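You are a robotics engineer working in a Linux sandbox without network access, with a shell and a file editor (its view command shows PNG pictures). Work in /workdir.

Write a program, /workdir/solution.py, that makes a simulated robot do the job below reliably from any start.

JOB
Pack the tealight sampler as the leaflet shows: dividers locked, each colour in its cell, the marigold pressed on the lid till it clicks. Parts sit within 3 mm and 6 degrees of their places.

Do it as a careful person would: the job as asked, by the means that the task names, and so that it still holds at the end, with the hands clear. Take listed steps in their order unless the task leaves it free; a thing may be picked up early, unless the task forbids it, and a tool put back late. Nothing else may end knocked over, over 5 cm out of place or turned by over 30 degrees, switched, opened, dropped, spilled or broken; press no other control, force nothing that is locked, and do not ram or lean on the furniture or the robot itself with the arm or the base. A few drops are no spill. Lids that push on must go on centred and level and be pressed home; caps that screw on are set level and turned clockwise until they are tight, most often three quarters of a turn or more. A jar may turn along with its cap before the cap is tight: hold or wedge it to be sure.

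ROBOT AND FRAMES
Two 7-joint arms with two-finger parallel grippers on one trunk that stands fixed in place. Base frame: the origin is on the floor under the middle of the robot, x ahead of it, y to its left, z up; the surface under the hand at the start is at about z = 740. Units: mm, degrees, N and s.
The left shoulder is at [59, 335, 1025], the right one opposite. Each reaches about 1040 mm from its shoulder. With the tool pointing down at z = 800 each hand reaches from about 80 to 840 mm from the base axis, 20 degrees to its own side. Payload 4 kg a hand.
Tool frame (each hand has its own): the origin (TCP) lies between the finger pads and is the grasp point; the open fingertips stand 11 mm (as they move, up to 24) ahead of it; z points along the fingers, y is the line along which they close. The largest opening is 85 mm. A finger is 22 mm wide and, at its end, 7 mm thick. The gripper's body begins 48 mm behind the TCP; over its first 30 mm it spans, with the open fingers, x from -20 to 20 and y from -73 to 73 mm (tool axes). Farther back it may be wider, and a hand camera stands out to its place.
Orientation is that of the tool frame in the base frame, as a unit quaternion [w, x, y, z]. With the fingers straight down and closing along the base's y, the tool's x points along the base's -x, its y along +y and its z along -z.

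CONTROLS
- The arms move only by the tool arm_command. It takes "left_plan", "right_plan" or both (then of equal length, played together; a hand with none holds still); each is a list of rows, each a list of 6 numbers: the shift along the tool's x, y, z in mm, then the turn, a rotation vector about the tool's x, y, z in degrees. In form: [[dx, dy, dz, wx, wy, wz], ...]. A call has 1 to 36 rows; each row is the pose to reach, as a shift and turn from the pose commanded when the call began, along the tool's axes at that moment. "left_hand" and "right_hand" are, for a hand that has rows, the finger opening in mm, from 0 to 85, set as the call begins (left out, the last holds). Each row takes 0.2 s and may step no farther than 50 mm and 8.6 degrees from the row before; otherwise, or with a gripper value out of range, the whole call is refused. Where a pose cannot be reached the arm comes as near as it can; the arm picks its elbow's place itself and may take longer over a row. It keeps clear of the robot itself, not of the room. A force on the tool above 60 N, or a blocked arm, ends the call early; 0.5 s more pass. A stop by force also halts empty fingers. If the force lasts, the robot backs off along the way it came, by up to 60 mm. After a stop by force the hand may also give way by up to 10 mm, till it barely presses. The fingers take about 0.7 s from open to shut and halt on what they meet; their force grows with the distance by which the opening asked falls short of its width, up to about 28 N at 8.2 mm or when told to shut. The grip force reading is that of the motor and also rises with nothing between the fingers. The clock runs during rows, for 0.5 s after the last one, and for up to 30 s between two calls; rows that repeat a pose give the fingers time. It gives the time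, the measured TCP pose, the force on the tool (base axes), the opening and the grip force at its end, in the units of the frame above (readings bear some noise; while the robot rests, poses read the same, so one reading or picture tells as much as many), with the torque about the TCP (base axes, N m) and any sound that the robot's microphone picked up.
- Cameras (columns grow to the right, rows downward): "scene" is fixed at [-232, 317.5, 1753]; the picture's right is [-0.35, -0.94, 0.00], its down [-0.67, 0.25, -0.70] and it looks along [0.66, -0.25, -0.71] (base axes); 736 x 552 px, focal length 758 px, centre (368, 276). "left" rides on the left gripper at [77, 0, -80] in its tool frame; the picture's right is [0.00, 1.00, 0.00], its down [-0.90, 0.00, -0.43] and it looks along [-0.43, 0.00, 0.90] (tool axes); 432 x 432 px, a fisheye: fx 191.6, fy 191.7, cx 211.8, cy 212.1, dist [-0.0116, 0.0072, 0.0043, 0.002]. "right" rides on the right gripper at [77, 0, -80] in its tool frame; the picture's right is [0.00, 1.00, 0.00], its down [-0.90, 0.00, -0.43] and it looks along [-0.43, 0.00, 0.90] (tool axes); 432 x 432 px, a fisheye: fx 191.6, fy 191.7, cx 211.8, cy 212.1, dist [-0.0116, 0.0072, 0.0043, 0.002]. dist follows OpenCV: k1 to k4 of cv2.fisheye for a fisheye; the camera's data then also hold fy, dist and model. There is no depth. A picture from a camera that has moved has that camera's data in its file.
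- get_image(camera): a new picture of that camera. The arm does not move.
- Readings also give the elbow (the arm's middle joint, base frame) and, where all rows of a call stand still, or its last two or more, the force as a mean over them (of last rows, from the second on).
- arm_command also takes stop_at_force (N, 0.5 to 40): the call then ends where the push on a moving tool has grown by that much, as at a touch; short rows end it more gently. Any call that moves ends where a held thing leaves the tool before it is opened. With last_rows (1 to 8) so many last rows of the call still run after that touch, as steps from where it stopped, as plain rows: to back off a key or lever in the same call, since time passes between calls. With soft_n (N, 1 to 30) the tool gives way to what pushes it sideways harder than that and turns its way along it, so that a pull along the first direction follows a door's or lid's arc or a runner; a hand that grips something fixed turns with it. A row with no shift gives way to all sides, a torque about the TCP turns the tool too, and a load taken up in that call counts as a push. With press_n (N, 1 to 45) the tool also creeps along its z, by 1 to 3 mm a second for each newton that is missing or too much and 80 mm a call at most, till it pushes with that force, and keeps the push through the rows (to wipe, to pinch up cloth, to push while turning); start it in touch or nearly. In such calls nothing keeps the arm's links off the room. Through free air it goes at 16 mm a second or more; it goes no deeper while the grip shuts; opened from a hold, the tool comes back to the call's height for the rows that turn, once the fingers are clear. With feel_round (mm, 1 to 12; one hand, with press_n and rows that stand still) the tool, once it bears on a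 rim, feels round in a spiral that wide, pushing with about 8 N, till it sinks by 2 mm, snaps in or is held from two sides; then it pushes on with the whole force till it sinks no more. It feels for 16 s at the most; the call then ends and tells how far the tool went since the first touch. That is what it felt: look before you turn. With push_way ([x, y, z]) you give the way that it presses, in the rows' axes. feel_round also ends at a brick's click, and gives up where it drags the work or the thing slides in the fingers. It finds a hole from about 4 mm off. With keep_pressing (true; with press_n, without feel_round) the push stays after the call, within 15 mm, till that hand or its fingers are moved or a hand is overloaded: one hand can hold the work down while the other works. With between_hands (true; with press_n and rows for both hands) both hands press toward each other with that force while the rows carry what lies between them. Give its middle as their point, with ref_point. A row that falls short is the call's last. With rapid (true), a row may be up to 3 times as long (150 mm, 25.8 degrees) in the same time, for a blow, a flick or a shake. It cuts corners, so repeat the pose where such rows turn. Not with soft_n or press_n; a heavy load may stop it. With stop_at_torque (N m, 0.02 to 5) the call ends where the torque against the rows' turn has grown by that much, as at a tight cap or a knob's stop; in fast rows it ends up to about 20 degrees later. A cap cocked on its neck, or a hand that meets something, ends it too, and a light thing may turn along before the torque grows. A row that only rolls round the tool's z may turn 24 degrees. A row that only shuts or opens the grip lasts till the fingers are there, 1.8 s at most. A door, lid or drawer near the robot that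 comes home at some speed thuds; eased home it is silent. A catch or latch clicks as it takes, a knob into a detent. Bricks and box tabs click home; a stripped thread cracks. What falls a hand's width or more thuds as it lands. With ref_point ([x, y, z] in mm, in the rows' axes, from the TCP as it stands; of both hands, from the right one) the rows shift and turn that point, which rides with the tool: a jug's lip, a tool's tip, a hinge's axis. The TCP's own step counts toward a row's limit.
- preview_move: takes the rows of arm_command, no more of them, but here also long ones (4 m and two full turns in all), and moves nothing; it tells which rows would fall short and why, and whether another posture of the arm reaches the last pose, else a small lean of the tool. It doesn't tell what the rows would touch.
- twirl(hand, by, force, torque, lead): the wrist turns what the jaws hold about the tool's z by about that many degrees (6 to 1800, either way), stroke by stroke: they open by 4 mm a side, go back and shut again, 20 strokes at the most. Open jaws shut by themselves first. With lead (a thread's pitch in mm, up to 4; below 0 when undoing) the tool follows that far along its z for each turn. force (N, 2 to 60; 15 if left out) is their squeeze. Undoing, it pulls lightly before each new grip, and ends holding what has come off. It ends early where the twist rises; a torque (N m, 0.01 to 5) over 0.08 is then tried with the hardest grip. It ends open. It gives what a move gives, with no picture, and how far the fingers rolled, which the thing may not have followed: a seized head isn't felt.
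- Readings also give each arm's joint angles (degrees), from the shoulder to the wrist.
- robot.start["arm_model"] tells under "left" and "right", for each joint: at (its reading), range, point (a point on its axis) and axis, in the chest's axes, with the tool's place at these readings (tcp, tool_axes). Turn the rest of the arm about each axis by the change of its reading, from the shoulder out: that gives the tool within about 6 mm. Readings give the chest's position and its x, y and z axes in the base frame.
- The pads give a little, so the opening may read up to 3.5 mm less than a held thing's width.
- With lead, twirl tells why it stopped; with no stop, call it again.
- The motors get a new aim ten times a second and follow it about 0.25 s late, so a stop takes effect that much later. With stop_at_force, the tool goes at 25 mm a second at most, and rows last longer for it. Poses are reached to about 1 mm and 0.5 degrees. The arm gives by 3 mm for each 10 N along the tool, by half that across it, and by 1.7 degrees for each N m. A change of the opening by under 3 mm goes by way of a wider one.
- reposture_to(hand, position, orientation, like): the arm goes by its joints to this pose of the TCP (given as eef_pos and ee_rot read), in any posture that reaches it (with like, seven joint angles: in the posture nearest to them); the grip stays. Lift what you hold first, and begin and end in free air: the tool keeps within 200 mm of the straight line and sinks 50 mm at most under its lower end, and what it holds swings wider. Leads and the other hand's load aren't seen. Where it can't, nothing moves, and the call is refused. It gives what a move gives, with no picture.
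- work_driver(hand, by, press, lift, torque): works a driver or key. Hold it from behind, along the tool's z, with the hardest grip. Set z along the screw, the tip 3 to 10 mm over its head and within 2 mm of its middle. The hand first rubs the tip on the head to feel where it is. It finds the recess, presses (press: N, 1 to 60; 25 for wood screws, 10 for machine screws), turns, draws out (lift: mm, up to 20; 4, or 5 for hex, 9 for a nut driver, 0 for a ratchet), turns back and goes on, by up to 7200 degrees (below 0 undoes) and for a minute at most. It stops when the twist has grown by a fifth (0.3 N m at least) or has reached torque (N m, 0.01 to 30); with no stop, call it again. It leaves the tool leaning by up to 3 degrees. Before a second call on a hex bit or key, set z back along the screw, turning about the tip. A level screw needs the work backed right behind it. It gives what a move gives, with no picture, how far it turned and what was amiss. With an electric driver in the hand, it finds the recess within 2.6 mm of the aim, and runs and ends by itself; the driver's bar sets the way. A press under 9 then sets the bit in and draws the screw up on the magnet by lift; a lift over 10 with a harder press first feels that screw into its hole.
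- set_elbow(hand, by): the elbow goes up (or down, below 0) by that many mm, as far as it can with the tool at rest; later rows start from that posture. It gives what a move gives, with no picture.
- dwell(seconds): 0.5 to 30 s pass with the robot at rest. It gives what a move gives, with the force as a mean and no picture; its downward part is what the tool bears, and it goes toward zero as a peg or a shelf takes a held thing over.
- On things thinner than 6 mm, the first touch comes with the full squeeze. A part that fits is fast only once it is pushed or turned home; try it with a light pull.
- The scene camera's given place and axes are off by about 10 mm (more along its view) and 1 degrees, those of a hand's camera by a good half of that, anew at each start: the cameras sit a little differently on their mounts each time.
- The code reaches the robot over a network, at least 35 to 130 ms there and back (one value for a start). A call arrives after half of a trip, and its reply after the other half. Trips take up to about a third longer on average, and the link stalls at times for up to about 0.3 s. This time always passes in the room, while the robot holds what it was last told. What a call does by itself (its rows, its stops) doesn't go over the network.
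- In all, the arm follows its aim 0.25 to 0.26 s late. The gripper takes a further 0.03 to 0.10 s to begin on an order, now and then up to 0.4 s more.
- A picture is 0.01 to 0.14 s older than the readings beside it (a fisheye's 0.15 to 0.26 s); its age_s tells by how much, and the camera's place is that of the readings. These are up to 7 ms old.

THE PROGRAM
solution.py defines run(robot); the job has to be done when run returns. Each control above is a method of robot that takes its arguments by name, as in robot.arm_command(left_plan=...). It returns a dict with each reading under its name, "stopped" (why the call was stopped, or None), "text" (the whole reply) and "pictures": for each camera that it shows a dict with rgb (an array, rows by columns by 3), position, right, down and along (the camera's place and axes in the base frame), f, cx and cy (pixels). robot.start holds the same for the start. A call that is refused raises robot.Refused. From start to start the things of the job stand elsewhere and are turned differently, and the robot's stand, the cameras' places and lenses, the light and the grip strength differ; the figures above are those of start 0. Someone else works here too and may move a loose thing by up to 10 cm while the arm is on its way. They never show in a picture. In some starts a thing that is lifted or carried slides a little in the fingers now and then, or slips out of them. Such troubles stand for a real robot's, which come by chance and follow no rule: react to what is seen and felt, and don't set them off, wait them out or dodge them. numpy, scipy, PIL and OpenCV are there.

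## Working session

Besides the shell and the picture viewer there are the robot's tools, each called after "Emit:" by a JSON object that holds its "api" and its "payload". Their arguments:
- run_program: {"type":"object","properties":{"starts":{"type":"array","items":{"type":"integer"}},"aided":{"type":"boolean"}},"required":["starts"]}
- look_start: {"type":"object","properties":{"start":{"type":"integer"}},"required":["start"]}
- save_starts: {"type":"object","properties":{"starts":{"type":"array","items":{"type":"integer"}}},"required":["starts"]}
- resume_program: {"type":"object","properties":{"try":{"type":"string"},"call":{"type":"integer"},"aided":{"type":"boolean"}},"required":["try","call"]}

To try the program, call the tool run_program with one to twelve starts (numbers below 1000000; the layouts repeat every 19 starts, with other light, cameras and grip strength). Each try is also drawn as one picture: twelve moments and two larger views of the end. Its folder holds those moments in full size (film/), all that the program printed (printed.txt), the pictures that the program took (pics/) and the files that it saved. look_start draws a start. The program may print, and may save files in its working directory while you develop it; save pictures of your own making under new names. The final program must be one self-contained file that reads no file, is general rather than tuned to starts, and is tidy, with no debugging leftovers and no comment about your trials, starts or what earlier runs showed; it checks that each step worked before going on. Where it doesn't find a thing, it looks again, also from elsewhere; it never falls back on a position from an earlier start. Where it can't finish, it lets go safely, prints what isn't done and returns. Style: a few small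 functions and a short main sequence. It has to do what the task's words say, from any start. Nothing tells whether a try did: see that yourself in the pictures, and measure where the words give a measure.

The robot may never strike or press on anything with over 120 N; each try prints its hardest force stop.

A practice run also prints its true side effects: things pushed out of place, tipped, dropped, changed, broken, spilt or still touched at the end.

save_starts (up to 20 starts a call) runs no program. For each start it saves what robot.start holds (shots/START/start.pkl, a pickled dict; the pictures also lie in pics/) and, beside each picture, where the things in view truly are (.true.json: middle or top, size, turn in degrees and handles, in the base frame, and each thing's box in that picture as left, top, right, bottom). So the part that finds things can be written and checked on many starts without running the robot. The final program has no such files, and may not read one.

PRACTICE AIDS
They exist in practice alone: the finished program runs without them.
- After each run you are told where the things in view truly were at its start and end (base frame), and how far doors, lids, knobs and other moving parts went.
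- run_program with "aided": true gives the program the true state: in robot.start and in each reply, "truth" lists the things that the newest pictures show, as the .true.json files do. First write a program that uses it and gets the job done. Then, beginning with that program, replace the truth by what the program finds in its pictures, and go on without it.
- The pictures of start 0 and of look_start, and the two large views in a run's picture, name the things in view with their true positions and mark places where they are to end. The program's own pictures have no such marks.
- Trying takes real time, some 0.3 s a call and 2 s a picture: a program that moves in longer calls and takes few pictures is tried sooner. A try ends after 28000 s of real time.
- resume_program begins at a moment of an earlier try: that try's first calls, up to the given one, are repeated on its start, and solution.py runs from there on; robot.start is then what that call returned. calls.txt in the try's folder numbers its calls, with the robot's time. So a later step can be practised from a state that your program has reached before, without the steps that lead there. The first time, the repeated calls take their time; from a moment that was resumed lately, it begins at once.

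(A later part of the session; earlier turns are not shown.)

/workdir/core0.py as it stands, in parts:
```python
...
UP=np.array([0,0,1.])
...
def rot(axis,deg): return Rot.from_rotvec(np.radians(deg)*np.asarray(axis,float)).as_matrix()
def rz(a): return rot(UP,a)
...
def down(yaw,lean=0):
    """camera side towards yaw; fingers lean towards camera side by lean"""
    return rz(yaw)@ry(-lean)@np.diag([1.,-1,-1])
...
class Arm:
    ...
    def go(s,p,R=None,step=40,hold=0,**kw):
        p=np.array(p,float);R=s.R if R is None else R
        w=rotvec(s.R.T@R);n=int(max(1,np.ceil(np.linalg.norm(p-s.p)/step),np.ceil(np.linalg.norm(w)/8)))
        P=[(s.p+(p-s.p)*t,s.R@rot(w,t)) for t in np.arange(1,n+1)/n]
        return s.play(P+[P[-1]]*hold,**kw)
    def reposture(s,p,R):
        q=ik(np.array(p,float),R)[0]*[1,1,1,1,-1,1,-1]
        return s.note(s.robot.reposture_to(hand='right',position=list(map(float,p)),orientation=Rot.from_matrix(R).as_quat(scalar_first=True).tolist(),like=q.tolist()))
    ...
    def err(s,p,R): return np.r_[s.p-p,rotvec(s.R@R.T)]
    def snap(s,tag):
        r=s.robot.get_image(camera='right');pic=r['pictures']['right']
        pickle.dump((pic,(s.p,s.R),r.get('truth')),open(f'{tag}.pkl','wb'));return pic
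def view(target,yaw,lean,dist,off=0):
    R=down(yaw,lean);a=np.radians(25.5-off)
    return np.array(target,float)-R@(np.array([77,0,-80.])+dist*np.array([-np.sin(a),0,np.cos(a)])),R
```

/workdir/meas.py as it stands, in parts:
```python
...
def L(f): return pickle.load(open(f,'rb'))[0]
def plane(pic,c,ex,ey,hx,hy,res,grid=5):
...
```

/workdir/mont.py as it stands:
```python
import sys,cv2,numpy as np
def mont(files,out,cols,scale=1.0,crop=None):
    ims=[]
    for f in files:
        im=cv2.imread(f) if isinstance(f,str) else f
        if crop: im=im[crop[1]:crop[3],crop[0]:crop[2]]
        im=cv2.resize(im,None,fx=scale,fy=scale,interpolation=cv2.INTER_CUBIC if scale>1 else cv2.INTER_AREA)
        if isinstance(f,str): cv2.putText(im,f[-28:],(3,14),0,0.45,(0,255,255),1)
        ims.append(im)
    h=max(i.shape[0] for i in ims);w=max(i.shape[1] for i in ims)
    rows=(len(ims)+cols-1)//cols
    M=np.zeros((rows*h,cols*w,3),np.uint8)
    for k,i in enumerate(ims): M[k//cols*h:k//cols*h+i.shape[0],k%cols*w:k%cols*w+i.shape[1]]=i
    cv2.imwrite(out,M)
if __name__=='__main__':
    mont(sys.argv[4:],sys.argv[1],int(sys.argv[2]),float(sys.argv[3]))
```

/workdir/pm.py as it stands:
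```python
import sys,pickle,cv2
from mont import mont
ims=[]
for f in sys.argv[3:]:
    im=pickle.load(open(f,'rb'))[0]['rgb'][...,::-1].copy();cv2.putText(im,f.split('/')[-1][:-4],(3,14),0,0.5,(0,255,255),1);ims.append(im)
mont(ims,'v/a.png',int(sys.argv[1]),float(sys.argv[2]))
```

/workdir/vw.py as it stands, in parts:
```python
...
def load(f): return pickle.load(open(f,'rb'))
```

View /workdir/v/a.png

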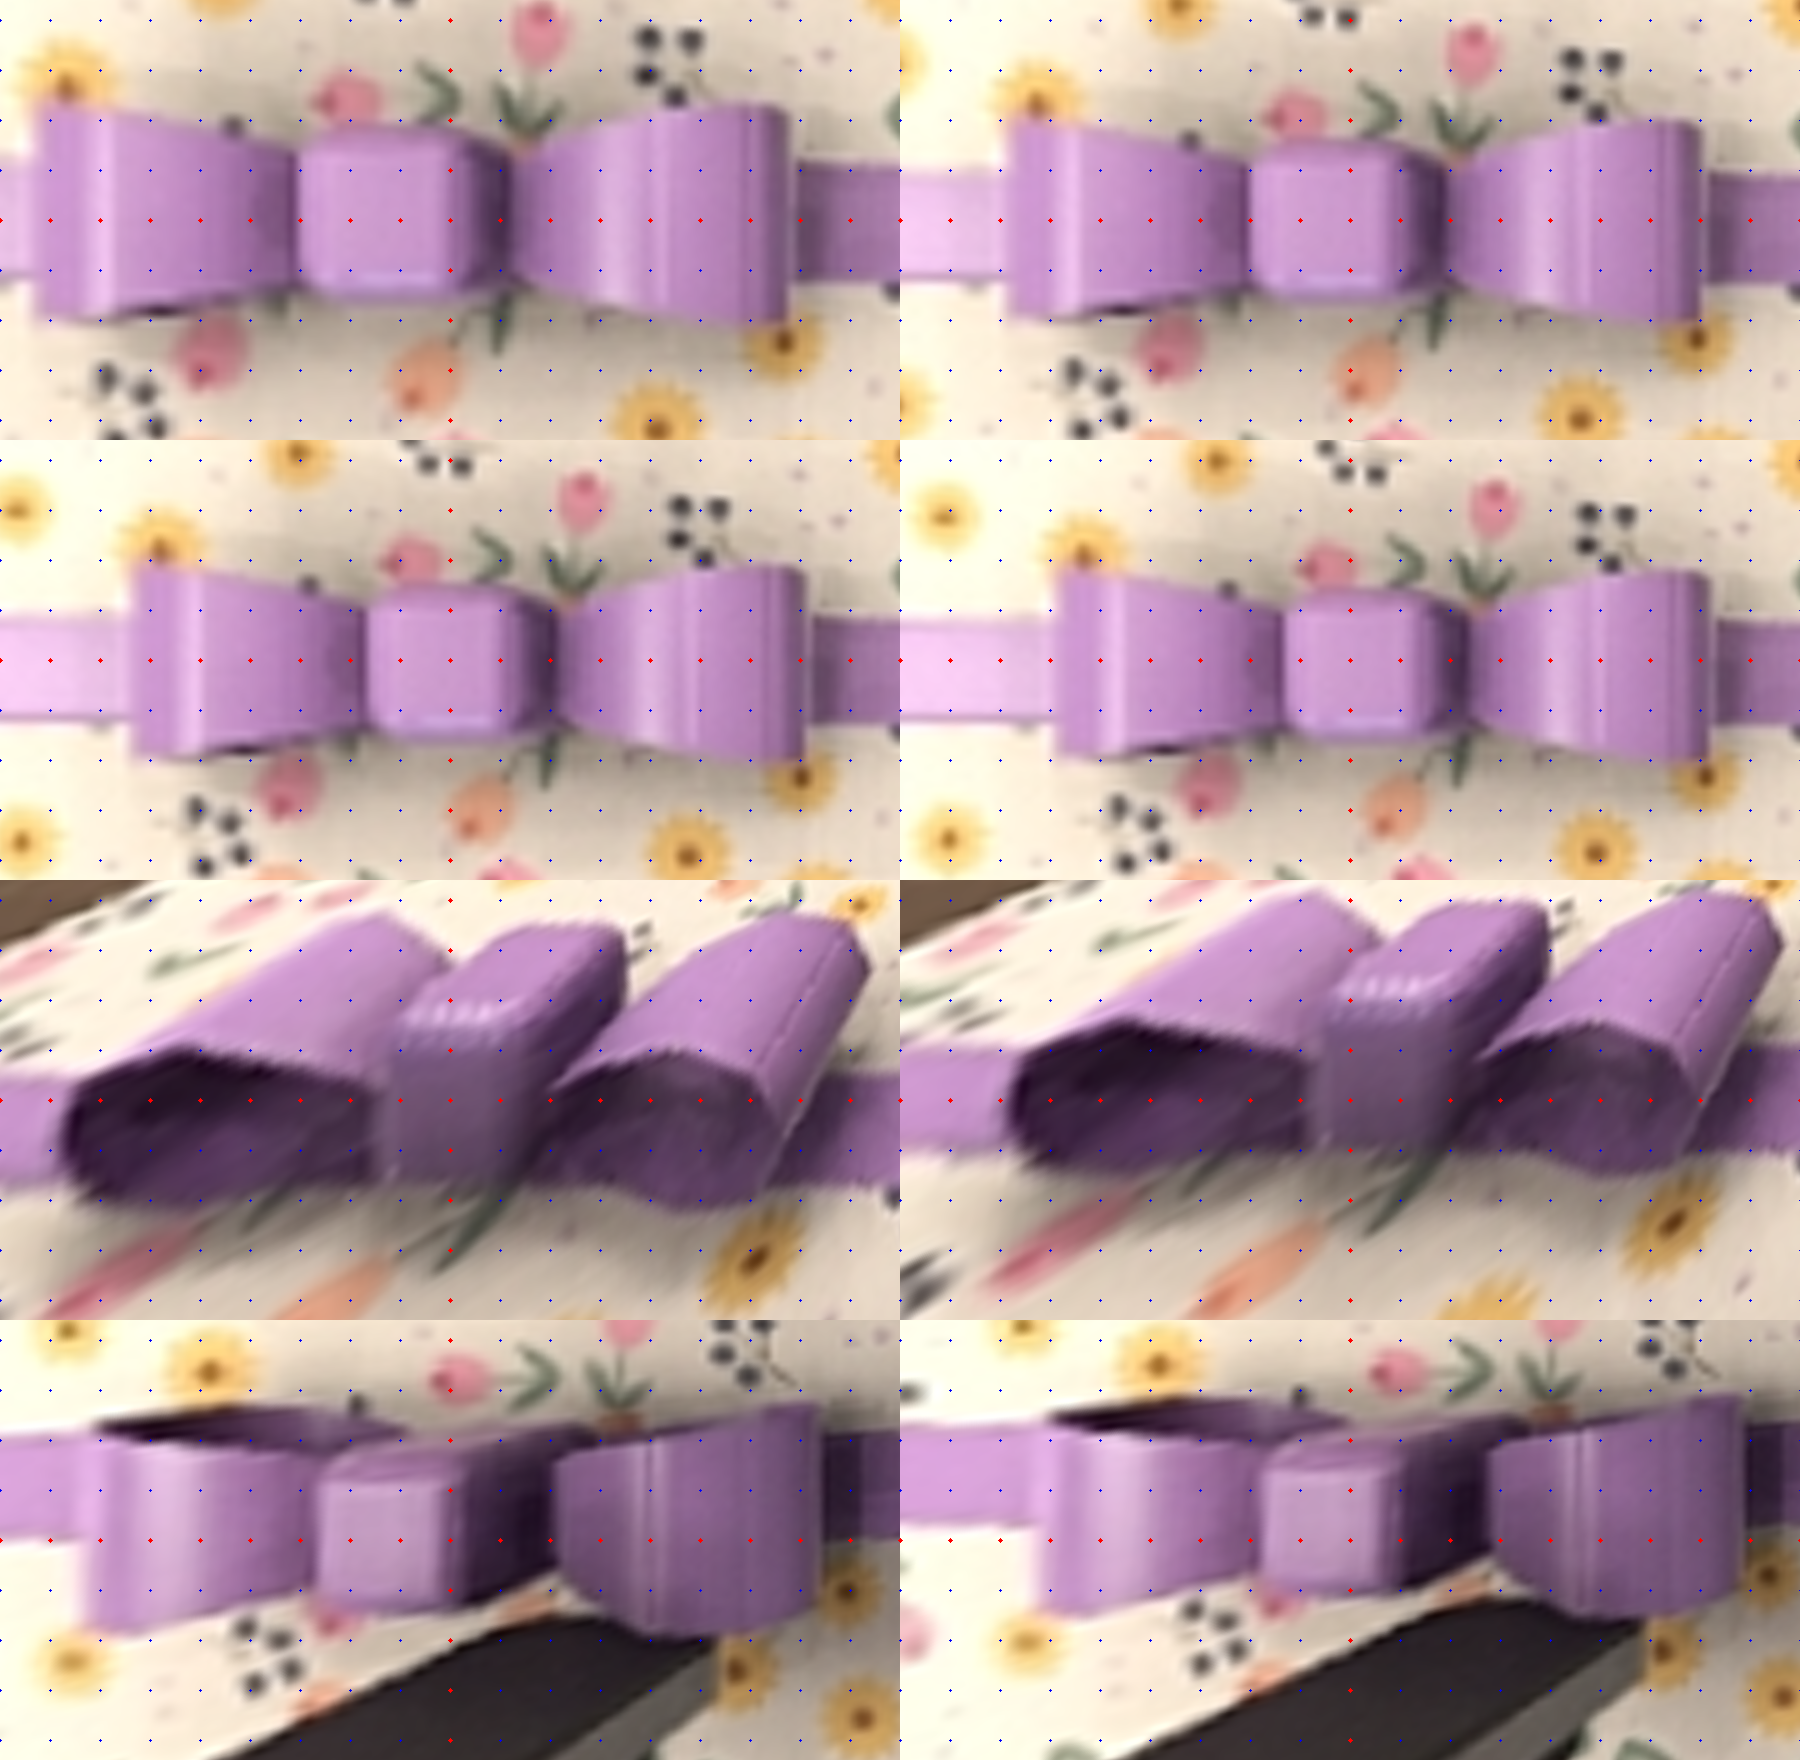

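```bash
cd /workdir; tail -1 runs/007_start6/calls.txt; cat > exp2.py <<'E'
LOG=open('log.txt','w')
def log(*a): print(*a,file=LOG,flush=True)
def st(a,tag):
    extra={k:v for k,v in a.r.items() if not k.startswith(('left_','right_','right j','stopped','text','clock','chest','pictures'))}
    log(tag,a.p,'F',a.F,'gap',a.gap,a.r['right_grip_force'],'|',(a.r['stopped'] or '')[:45],extra or '')
def precise(a,p,R):
    a.go(p,R,hold=1)
    for i in range(2):
        e=a.err(p,R)
        if abs(e[:2]).max()<.35 and abs(e[3:]).max()<.2:break
        a.go(a.p-e[:3]*.6,rot(e[3:],-.6)@a.R,hold=1)
def run(robot):
    a=Arm(robot)
    tray=np.array([453.9,-398.9,0]);ty=-90.15
    for k,(c,cell,depth) in enumerate([([393,-249,0],[44.4,22.5,0],6),([506,-236,0],[44.4,67.5,0],4)]):
        R=down(0);p=np.array(c)+UP*(763-depth+22.8)
        a.go(p+UP*50,R,grip=52,hold=1);a.snap(f't{k}a');precise(a,p+UP*15,R);a.go(p,step=5,stop_at_force=5)
        a.go(a.p,grip=32,hold=2);st(a,'shut');a.go(a.p+UP*45,step=15,hold=1);st(a,'up');a.snap(f't{k}b')
        p=tray+cell+UP*(769+22.8)
        a.go(p+UP*30);precise(a,p+UP*15,R);a.go(p-UP*6,step=3,stop_at_force=3);st(a,'in');a.snap(f't{k}c')
        a.go(a.p,grip=44,hold=1);st(a,'open');a.go(a.p+UP*50,hold=1);a.snap(f't{k}d')
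    # lid, leaning 45 and 15 off
    c=np.array([484.5,-653.9,763.]);R=down(-75,45);p=c+UP*(4+11*.707)-24*R[:,2]
    a.go([450,-560,870],down(-60,20));a.go(p+UP*50,R,grip=50,hold=1);a.snap('la');a.go(p,step=5,stop_at_force=5);st(a,'lid down');a.snap('lb')
    a.go(a.p,grip=0,hold=4);st(a,'shut');a.go(a.p+UP*40,step=10,hold=1);st(a,'up');a.snap('lc')
    a.go(a.p-UP*45,rz(-15)@a.R,step=3,stop_at_force=3);st(a,'back');a.go(a.p,grip=50,hold=2);a.go(a.p+UP*60);
    p,R=view(c,-70,10,150,15);a.go(p,R,grip=85,hold=2);a.snap('ld')
E
cat core0.py exp2.py > solution.py
```

```text
106 122.3 s get_image
```

Emit:
{"api": "resume_program", "payload": {"try": "runs/007_start6", "call": 106}}

```text
start 6: the program ran to its end; ended at 173 s after 45 calls; force stops 0; side effects: none; picture: runs/008_start6/film.png
truly, at the start (base frame, mm): sampler tray middle [454.0, -400.0, 758.0], turned -90.0 degrees; long divider middle [284.0, -400.0, 760.0], turned -90.0 degrees; long divider middle [324.0, -400.0, 760.0], turned -90.0 degrees; short divider middle [319.0, -573.0, 760.0], turned 0.0 degrees; short divider middle [319.0, -615.0, 760.0], turned 0.0 degrees; short divider middle [319.0, -657.0, 760.0], turned 0.0 degrees; rose tealight middle [569.0, -36.0, 756.0], turned -18.0 degrees; lavender tealight middle [375.0, -192.0, 756.0], turned -164.0 degrees; mint tealight middle [565.0, -147.0, 756.0], turned -180.0 degrees; rose tealight middle [506.0, -237.0, 756.0], turned -86.0 degrees; lavender tealight middle [263.0, -263.0, 756.0], turned -164.0 degrees; mint tealight middle [393.0, -250.0, 756.0], turned -177.0 degrees; mint tealight middle [232.0, -41.0, 756.0], turned 62.0 degrees; lavender tealight middle [557.0, -350.0, 756.0], turned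 -84.0 degrees; rose tealight middle [455.0, -16.0, 756.0], turned -19.0 degrees; mint tealight middle [318.0, -36.0, 756.0], turned -3.0 degrees
truly, at the end (base frame, mm): sampler tray middle [455.0, -397.0, 758.0], turned -90.0 degrees; long divider middle [284.0, -400.0, 760.0], turned -90.0 degrees; long divider middle [477.0, -397.0, 759.0], turned -90.0 degrees; short divider middle [455.0, -352.0, 759.0], turned 0.0 degrees; short divider middle [454.0, -397.0, 759.0], turned 0.0 degrees; short divider middle [455.0, -442.0, 759.0], turned 0.0 degrees; rose tealight middle [569.0, -36.0, 756.0], turned -18.0 degrees; lavender tealight middle [375.0, -192.0, 756.0], turned -164.0 degrees; mint tealight middle [565.0, -147.0, 756.0], turned -180.0 degrees; rose tealight middle [498.0, -331.0, 759.0], turned -85.0 degrees; lavender tealight middle [263.0, -263.0, 756.0], turned -164.0 degrees; mint tealight middle [499.0, -377.0, 759.0], turned -176.0 degrees; mint tealight middle [232.0, -41.0, 756.0], turned 62.0 degrees; lavender tealight middle [557.0, -350.0, 756.0], turned -84.0 degrees; rose tealight middle [455.0, -16.0, 756.0], turned -19.0 degrees; mint tealight middle [318.0, -36.0, 756.0], turned -3.0 degrees
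```

```bash
cd /workdir; cat runs/008*/log.txt; python3 pm.py 4 1.0 runs/008*/{t0a,t0b,t0c,t1d,la,lb,lc,ld}.pkl
```

```text
shut [ 393.2 -249.4  780.4] F [ 0.9 -0.7 -0.2] gap 37.8 19.2 |  
up [ 393. -249.  826.] F [ 0.7 -0.9 -0.2] gap 37.8 19.7 |  
in [ 497.9 -375.7  790.1] F [-0.5 -0.4  1.3] gap 37.8 19.3 | stopped in row 8 (right hand): the force on t 
open [ 498.9 -376.5  789.7] F [-0.3 -0.6  0.2] gap 43.6 0.0 |  
shut [ 506.4 -236.5  781.6] F [-1.   1.   0.3] gap 38.0 19.3 |  
up [ 506.2 -235.8  827.4] F [-0.1  0.3 -0.7] gap 38.0 19.9 |  
in [ 498.2 -332.6  789.9] F [0.7 0.2 1.4] gap 38.0 20.0 | stopped in row 8 (right hand): the force on t 
open [ 498.3 -332.8  790.4] F [ 0.5 -0.6  0.8] gap 44.2 0.0 |  
lid down [ 480.4 -638.4  792.3] F [0.1 0.1 0.1] gap 50.3 0.0 |  
shut [ 480.9 -638.8  793.8] F [ 0.8 -0.7  3. ] gap 16.9 25.5 |  
up [ 480.2 -637.8  831.8] F [-0.7  0.  -1.1] gap 16.9 25.8 |  
back [ 481.3 -637.8  793.9] F [-0.5  0.5  0.6] gap 16.0 25.8 | stopped in row 15 (right hand): the force on  
```

View /workdir/v/a.png

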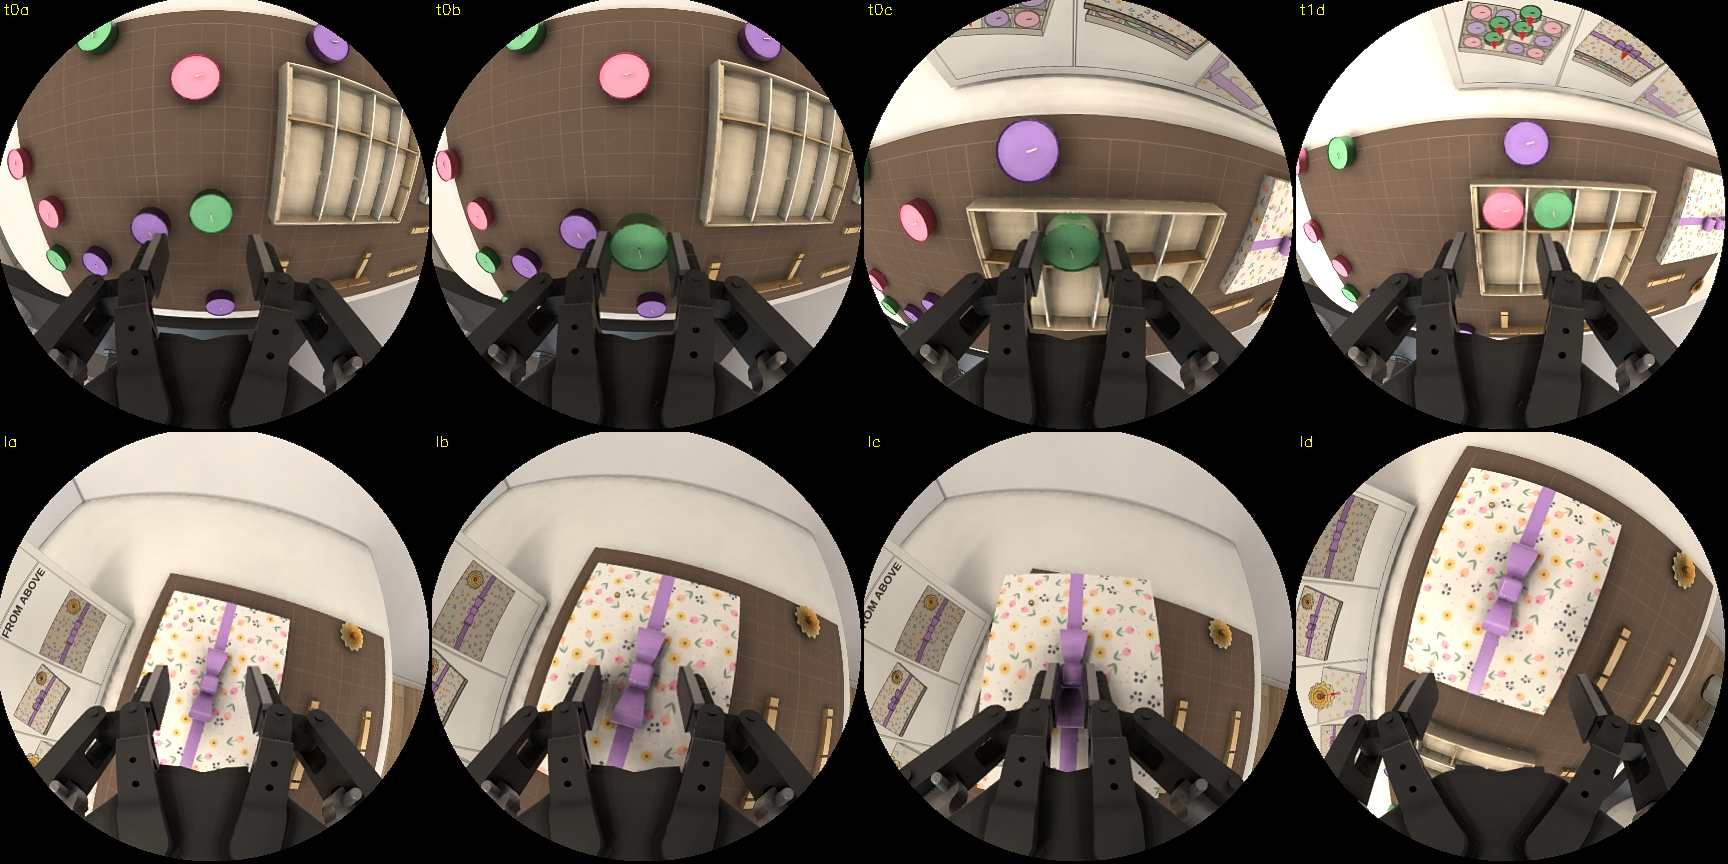

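```bash
cd /workdir; sed -n '1,/^def run/p' exp2.py > exp3.py; cat >> exp3.py <<'E'
    a=Arm(robot);a.reposture([450,-600,900],down(-90))
    tray=np.array([453.9,-398.9,0]);ty=-90.15
    c=np.array([484.5,-653.9,763.]);R=down(-90);p=c+UP*(4+24)
    a.go(p+UP*50,R,grip=36,hold=1);precise(a,p+UP*20,R);a.go(p,step=5,stop_at_force=5);st(a,'lid down')
    a.go(a.p,grip=0,hold=3);st(a,'shut');rel=a.R.T@(c-a.p);a.go(a.p+UP*45,step=15,hold=1);st(a,'up');a.snap('la')
    p=tray+UP*771-R@rel;a.go(p+UP*35,R);precise(a,p+UP*22,R);a.snap('lb')
    a.go(a.p-UP*28,step=2,stop_at_force=3);st(a,'on');log(a.err(p,R));a.go(a.p-UP*10,step=1,stop_at_force=15);st(a,'press');log(a.err(p,R));a.snap('lc')
    a.go(a.p,grip=36,hold=1);a.go(a.p+UP*50,hold=1);a.snap('ld')
    c=np.array([310.8,-762.5,762.6]);R=down(-60);p=c+UP*(24-6)
    a.go(p+UP*70,R,grip=24);a.go(p+UP*30,hold=1);a.snap('ma');precise(a,p+UP*12,R);a.go(p-UP*8,step=1,stop_at_force=2);st(a,'m touch');a.go(a.p+UP*1.5)
    a.go(a.p,grip=0,hold=3);st(a,'shut');rel=a.R.T@(c-a.p);a.go(a.p+UP*70,step=15,hold=1);st(a,'up');a.snap('mb')
    R=down(-30);p=tray+[40.7,-61.8,771+14.6]-R@rel
    a.go(p+UP*45,R);precise(a,p+UP*12,R);a.snap('mc');log(a.err(p,R))
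    for f in (2,5,10,20):
        a.go(a.p-UP*(16 if f==2 else 10),step=1,stop_at_force=f);st(a,f'press{f}');log(a.err(p,R))
    a.snap('md')
    a.go(a.p,grip=24,hold=1);a.go(a.p+UP*40,hold=1);a.snap('me')
    p,R=view(tray+[40,-60,775],0,-35,130,0);a.go(p+UP*20,R,grip=85,hold=2);a.snap('mf')
E
cat core0.py exp3.py > solution.py
```

```text
(no output)
```

Emit:
{"api": "run_program", "payload": {"starts": [6]}}

```text
start 6: the program ran to its end; ended at 60 s after 44 calls; force stops 0; side effects: none; picture: runs/009_start6/film.png
truly, at the start (base frame, mm): sampler tray middle [454.0, -400.0, 758.0], turned -90.0 degrees; long divider middle [284.0, -400.0, 760.0], turned -90.0 degrees; long divider middle [324.0, -400.0, 760.0], turned -90.0 degrees; short divider middle [319.0, -573.0, 760.0], turned 0.0 degrees; short divider middle [319.0, -615.0, 760.0], turned 0.0 degrees; short divider middle [319.0, -657.0, 760.0], turned 0.0 degrees; rose tealight middle [569.0, -36.0, 756.0], turned -18.0 degrees; lavender tealight middle [375.0, -192.0, 756.0], turned -164.0 degrees; mint tealight middle [565.0, -147.0, 756.0], turned -180.0 degrees; rose tealight middle [506.0, -237.0, 756.0], turned -86.0 degrees; lavender tealight middle [263.0, -263.0, 756.0], turned -164.0 degrees; mint tealight middle [393.0, -250.0, 756.0], turned -177.0 degrees; mint tealight middle [232.0, -41.0, 756.0], turned 62.0 degrees; lavender tealight middle [557.0, -350.0, 756.0], turned -84.0 degrees; rose tealight middle [455.0, -16.0, 756.0], turned -19.0 degrees; mint tealight middle [318.0, -36.0, 756.0], turned -3.0 degrees
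truly, at the end (base frame, mm): sampler tray middle [455.0, -400.0, 758.0], turned -90.0 degrees; long divider middle [284.0, -400.0, 760.0], turned -90.0 degrees; long divider middle [324.0, -400.0, 760.0], turned -90.0 degrees; short divider middle [319.0, -573.0, 760.0], turned 0.0 degrees; short divider middle [319.0, -615.0, 760.0], turned 0.0 degrees; short divider middle [319.0, -657.0, 760.0], turned 0.0 degrees; rose tealight middle [569.0, -36.0, 756.0], turned -18.0 degrees; lavender tealight middle [375.0, -192.0, 756.0], turned -164.0 degrees; mint tealight middle [565.0, -147.0, 756.0], turned -180.0 degrees; rose tealight middle [506.0, -237.0, 756.0], turned -86.0 degrees; lavender tealight middle [263.0, -263.0, 756.0], turned -164.0 degrees; mint tealight middle [393.0, -250.0, 756.0], turned -177.0 degrees; mint tealight middle [232.0, -41.0, 756.0], turned 62.0 degrees; lavender tealight middle [557.0, -350.0, 756.0], turned -84.0 degrees; rose tealight middle [455.0, -16.0, 756.0], turned -19.0 degrees; mint tealight middle [318.0, -36.0, 756.0], turned -3.0 degrees
```

```bash
cd /workdir; cat runs/009*/log.txt; python3 pm.py 4 1.0 runs/009*/{lb,ld,ma,mb,mc,md,me,mf}.pkl
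```

```text
lid down [ 484.5 -654.6  790.6] F [-1.   0.1  0. ] gap 35.9 0.1 |  
shut [ 484.7 -654.7  791.7] F [-0.9  0.5  4.4] gap 16.3 25.4 |  
up [ 484.  -654.9  836.7] F [-1.   0.2 -0.3] gap 16.3 25.9 |  
on [ 454.7 -400.1  798.7] F [-0.5  0.2  1.4] gap 16.3 26.2 | stopped in row 14 (right hand): the force on  
[ 0.56 -0.44 -1.    0.   -0.16 -0.16]
press [ 454.7 -400.1  798.7] F [-0.9 -0.3  1.2] gap 16.3 25.6 | stopped in row 9 (right hand): the force on t 
[ 0.56 -0.44 -1.    0.   -0.16 -0.16]
m touch [ 310.7 -762.4  786.5] F [-0.6 -0.7  0.3] gap 23.9 0.2 | stopped in row 8 (right hand): the force on t 
shut [ 311.4 -763.   788. ] F [ 0.1  0.3 -0.1] gap 0.0 20.3 |  
up [ 311.4 -761.9  858.7] F [ 0.2  0.  -1.1] gap 0.0 20.1 |  
[ 0.03 -0.32 12.    0.16 -0.28  0.2 ]
press2 [ 496.  -461.2  805.9] F [ 0.2  0.9 -0.4] gap 0.0 20.2 |  
[ 0.73 -0.42 -5.1   0.16 -0.28  0.2 ]
press5 [ 495.7 -461.2  798.7] F [0.2 0.7 3.5] gap 0.0 21.0 |  
[  0.43  -0.42 -12.3    0.16  -0.28   0.2 ]
press10 [ 495.9 -461.3  798.8] F [0.3 0.3 2.2] gap 0.0 20.6 | stopped in row 7 (right hand): the force on t 
[  0.63  -0.52 -12.2    0.16  -0.28   0.2 ]
press20 [ 496.2 -461.   797.4] F [-3.5  0.1 19.4] gap 0.0 20.4 |  
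[  0.93  -0.22 -13.6    0.1   -0.5    0.2 ]
```

View /workdir/v/a.png

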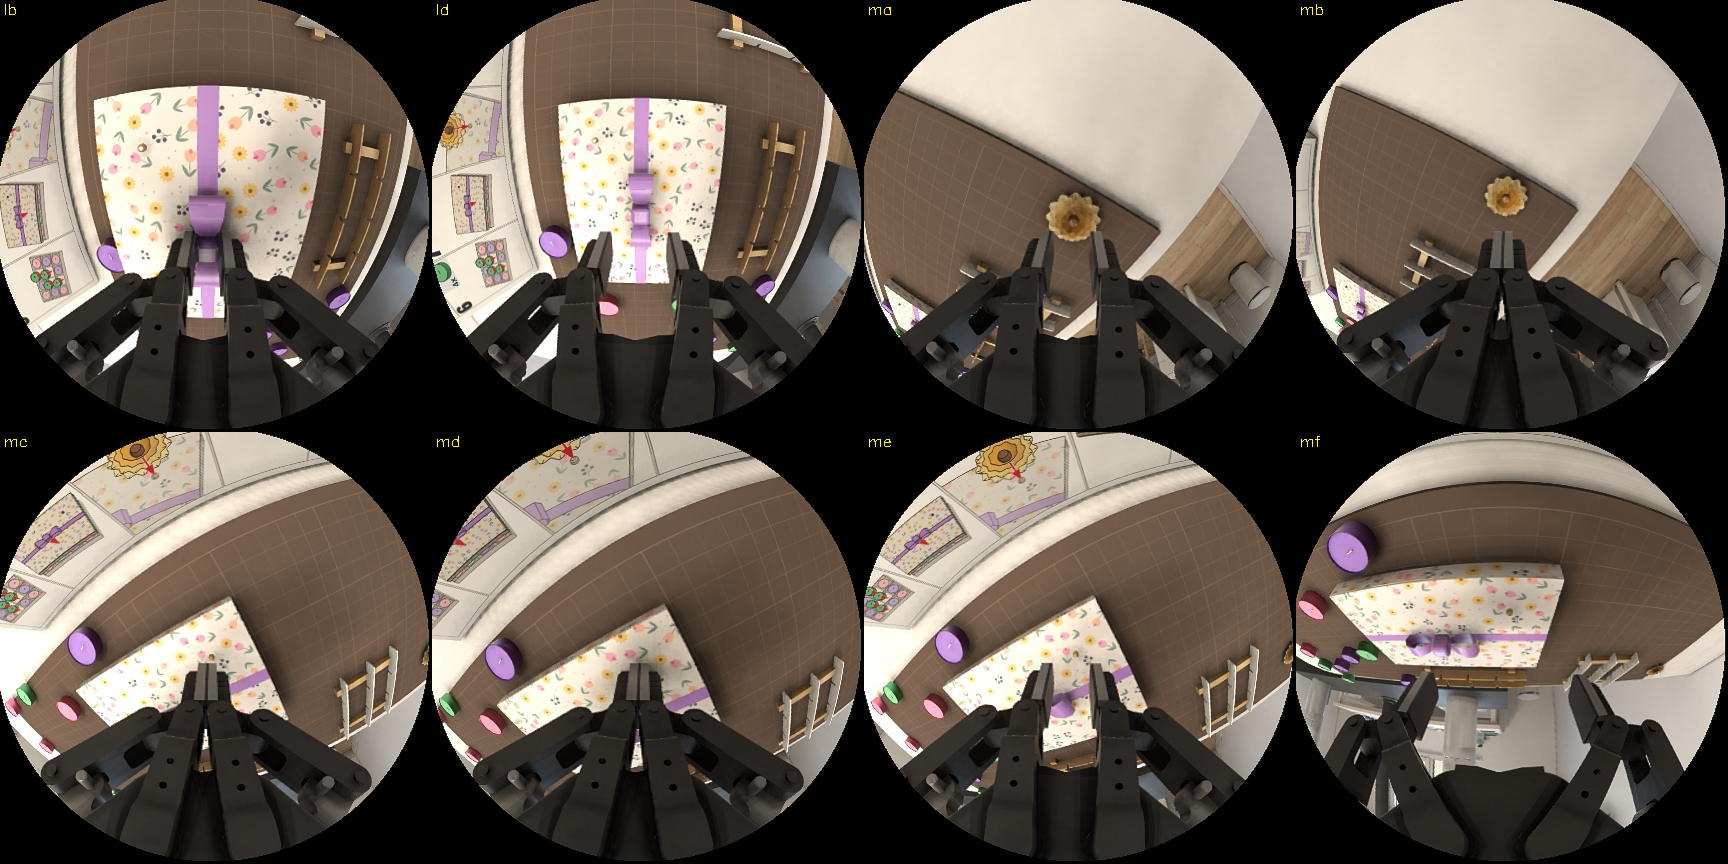

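```bash
cd /workdir; sed -n 15,22p runs/009_start6/calls.txt; sed -n '1,/^def run/p' exp2.py > exp3.py; cat >> exp3.py <<'E'
    a=Arm(robot)
    tray=np.array([453.9,-398.9,0]);ty=-90.15
    c=np.array([310.8,-762.5,762.6]);R=down(-60);p=c+UP*(24-6)
    a.go(p+UP*70,R,grip=24);precise(a,p+UP*14,R)
    for g in (0,60,44,34,24,14):
        a.go(p+UP*14,R,grip=g,hold=2)
        a.go(p-UP*(16 if g>50 else 12),step=1.5,stop_at_force=3.5);st(a,f'm touch {g}')
    a.snap('ma');a.go(a.p+UP*1)
    a.go(a.p,grip=0,hold=3);st(a,'shut');rel=a.R.T@(c-a.p);a.go(a.p+UP*70,step=15,hold=1);st(a,'up');a.snap('mb')
    R=down(-30);p=tray+[41.4,-62.2,770.5+14.6]-R@rel
    a.go(p+UP*45,R);precise(a,p+UP*10,R);a.snap('mc');log(a.err(p,R))
    for f in (3,5,10,20):
        a.go(a.p-UP*(16 if f==3 else 10),step=1,stop_at_force=f);st(a,f'press{f}');log(a.err(p,R))
    a.snap('md')
    a.go(a.p,grip=18,hold=1);a.go(a.p+UP*40,hold=1);a.snap('me')
    p,R=view(tray+[40,-60,775],0,-35,130,0);a.go(p+UP*20,R,grip=85,hold=2);a.snap('mf')
    p,R=view(tray+[40,-60,775],-20,45,230,-40);a.go(a.p+UP*30);a.go([330,-400,830],down(-20,20));a.go([350,-410,800],down(-20,35),hold=2);a.snap('mg')
E
cat core0.py exp3.py > solution.py; grep -c . runs/009_start6/calls.txt
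```

```text
15 23.0 s get_image
16 24.3 s arm_command
17 25.5 s arm_command
18 25.5 s get_image
19 28.1 s arm_command
20 29.3 s arm_command
21 29.3 s get_image
22 30.3 s arm_command
44
```

Emit:
{"api": "resume_program", "payload": {"try": "runs/009_start6", "call": 19}}

```text
start 6: the program ran to its end; ended at 90 s after 40 calls; force stops 0; side effects: none; picture: runs/010_start6/film.png
truly, at the start (base frame, mm): sampler tray middle [454.0, -400.0, 758.0], turned -90.0 degrees; long divider middle [284.0, -400.0, 760.0], turned -90.0 degrees; long divider middle [324.0, -400.0, 760.0], turned -90.0 degrees; short divider middle [319.0, -573.0, 760.0], turned 0.0 degrees; short divider middle [319.0, -615.0, 760.0], turned 0.0 degrees; short divider middle [319.0, -657.0, 760.0], turned 0.0 degrees; rose tealight middle [569.0, -36.0, 756.0], turned -18.0 degrees; lavender tealight middle [375.0, -192.0, 756.0], turned -164.0 degrees; mint tealight middle [565.0, -147.0, 756.0], turned -180.0 degrees; rose tealight middle [506.0, -237.0, 756.0], turned -86.0 degrees; lavender tealight middle [263.0, -263.0, 756.0], turned -164.0 degrees; mint tealight middle [393.0, -250.0, 756.0], turned -177.0 degrees; mint tealight middle [232.0, -41.0, 756.0], turned 62.0 degrees; lavender tealight middle [557.0, -350.0, 756.0], turned -84.0 degrees; rose tealight middle [455.0, -16.0, 756.0], turned -19.0 degrees; mint tealight middle [318.0, -36.0, 756.0], turned -3.0 degrees
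truly, at the end (base frame, mm): sampler tray middle [455.0, -400.0, 758.0], turned -90.0 degrees; long divider middle [284.0, -400.0, 760.0], turned -90.0 degrees; long divider middle [324.0, -400.0, 760.0], turned -90.0 degrees; short divider middle [319.0, -573.0, 760.0], turned 0.0 degrees; short divider middle [319.0, -615.0, 760.0], turned 0.0 degrees; short divider middle [319.0, -657.0, 760.0], turned 0.0 degrees; rose tealight middle [569.0, -36.0, 756.0], turned -18.0 degrees; lavender tealight middle [375.0, -192.0, 756.0], turned -164.0 degrees; mint tealight middle [565.0, -147.0, 756.0], turned -180.0 degrees; rose tealight middle [506.0, -237.0, 756.0], turned -86.0 degrees; lavender tealight middle [263.0, -263.0, 756.0], turned -164.0 degrees; mint tealight middle [393.0, -250.0, 756.0], turned -177.0 degrees; mint tealight middle [232.0, -41.0, 756.0], turned 62.0 degrees; lavender tealight middle [557.0, -350.0, 756.0], turned -84.0 degrees; rose tealight middle [455.0, -16.0, 756.0], turned -19.0 degrees; mint tealight middle [318.0, -36.0, 756.0], turned -3.0 degrees
```

```bash
cd /workdir; cat runs/010*/log.txt; python3 pm.py 4 1.0 runs/010*/m?.pkl
```

```text
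m touch 0 [ 311.3 -761.3  787.8] F [-0.1  0.   0.4] gap 0.0 20.0 | stopped in row 7 (right hand): the force on t 
m touch 60 [ 311.1 -762.9  767.1] F [-0.2  0.2  0.9] gap 61.0 0.1 | stopped in row 21 (right hand): the force on  
m touch 44 [ 311.3 -763.7  770. ] F [0.  0.7 1.5] gap 44.1 0.2 |  
m touch 34 [ 310.7 -762.3  771.9] F [ 0.2 -0.3  1.1] gap 40.7 24.9 | stopped in row 17 (right hand): the force on  
m touch 24 [ 310.5 -762.9  771.7] F [0.  0.7 0.9] gap 40.7 24.7 | stopped in row 17 (right hand): the force on  
m touch 14 [ 310.9 -762.3  771.8] F [ 0.9 -0.3 -0.2] gap 40.7 25.0 | stopped in row 18 (right hand): the force on  
shut [ 311.3 -762.4  772.8] F [ 0.  -0.3 -0.6] gap 40.7 25.4 |  
up [ 311.4 -763.   843.1] F [-0.3  0.2 -0.7] gap 40.7 24.9 |  
[-0.46 -0.48 10.2   0.22 -0.06 -0.02]
press3 [ 495.3 -461.5  798.8] F [-0.2  0.3  0.8] gap 40.7 25.7 | stopped in row 10 (right hand): the force on  
[-0.36 -0.78  3.5   0.22 -0.06 -0.02]
press5 [ 495.4 -461.4  798.7] F [0.7 0.2 0. ] gap 40.7 25.1 | stopped in row 5 (right hand): the force on t 
[-0.26 -0.68  3.4   0.22 -0.06 -0.02]
press10 [ 495.7 -461.5  798.6] F [0.  0.3 1.5] gap 40.7 25.0 | stopped in row 7 (right hand): the force on t 
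[ 0.04 -0.78  3.3   0.22 -0.06 -0.02]
press20 [ 497.7 -461.8  796.6] F [-1.8 -0.9 16.8] gap 40.7 25.8 |  
[ 2.04 -1.08  1.3  -0.04 -0.58 -0.02]
```

View /workdir/v/a.png

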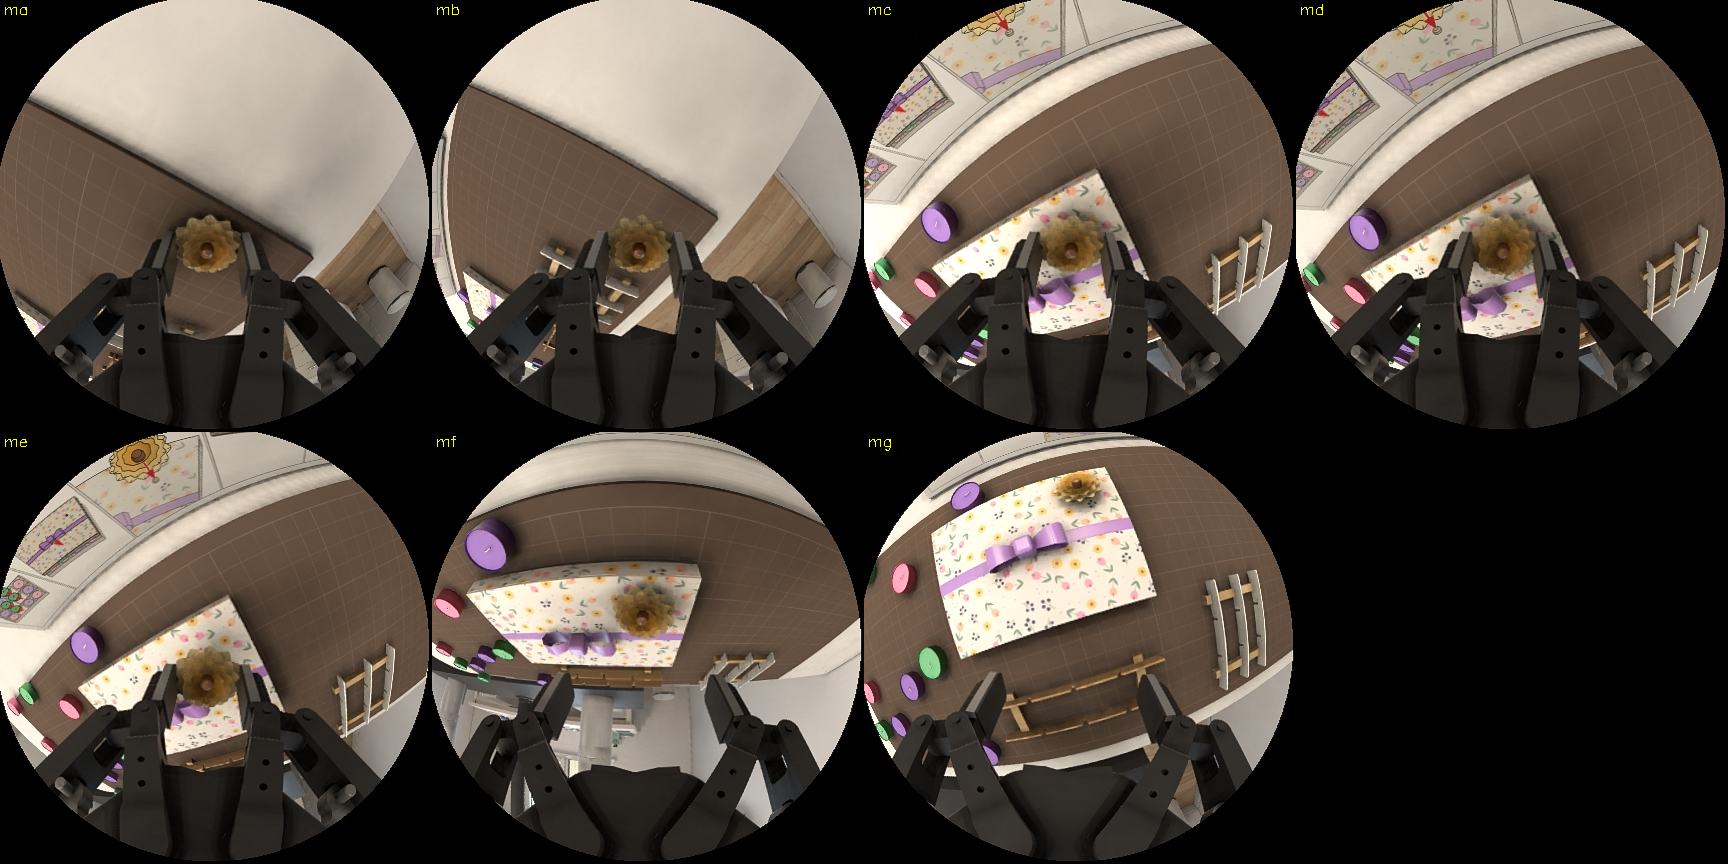

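```bash
cd /workdir; cat runs/010_start6/calls.txt | sed -n 17,50p | tr '\n' ';'; python3 - <<'E'
from meas import *
ims=[]
p=L('runs/009_start6/ld.pkl');ims.append(plane(p,[495.2,-461.1,772],[0,-1,0],[-1,0,0],25,25,.11))
p=L('runs/009_start6/me.pkl');ims.append(plane(p,[495.2,-461.1,772],[0,-1,0],[-1,0,0],25,25,.11))
p=L('runs/009_start6/mf.pkl');ims.append(plane(p,[495.2,-461.1,772],[0,-1,0],[-1,0,0],25,25,.11))
p=L('runs/009_start6/mf.pkl');ims.append(plane(p,[495.2,-461.1,770],[0,-1,0],[0,0,-1],25,25,.11))
p=L('runs/010_start6/mg.pkl');ims.append(plane(p,[495.2,-461.1,780],[0,-1,0],[0,0,-1],25,25,.11))
for f in ('mb','mc','md'):
    p,(t,R),_=pickle.load(open(f'runs/010_start6/{f}.pkl','rb'));ims.append(plane(p,t+R[:,2]*9,R[:,1],-R[:,0],25,25,.11))
mont(ims,'v/a.png',4)
E
```

```text
17 24.9 s arm_command;18 25.0 s get_image;19 28.3 s arm_command;20 29.8 s arm_command;21 31.0 s arm_command;22 31.9 s arm_command;23 32.9 s arm_command;24 34.0 s arm_command;25 36.0 s arm_command;26 37.1 s arm_command;27 42.0 s arm_command;28 43.1 s arm_command;29 47.1 s arm_command;30 48.8 s arm_command;31 52.8 s arm_command;32 53.9 s arm_command;33 57.9 s arm_command;34 59.1 s arm_command;35 63.2 s arm_command;36 63.2 s get_image;37 64.0 s arm_command;38 65.4 s arm_command;39 67.1 s arm_command;40 67.2 s get_image;41 69.7 s arm_command;42 70.6 s arm_command;43 71.6 s arm_command;44 72.5 s arm_command;45 72.6 s get_image;46 75.1 s arm_command;47 76.6 s arm_command;48 78.5 s arm_command;49 81.1 s arm_command;50 81.1 s get_image;
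```

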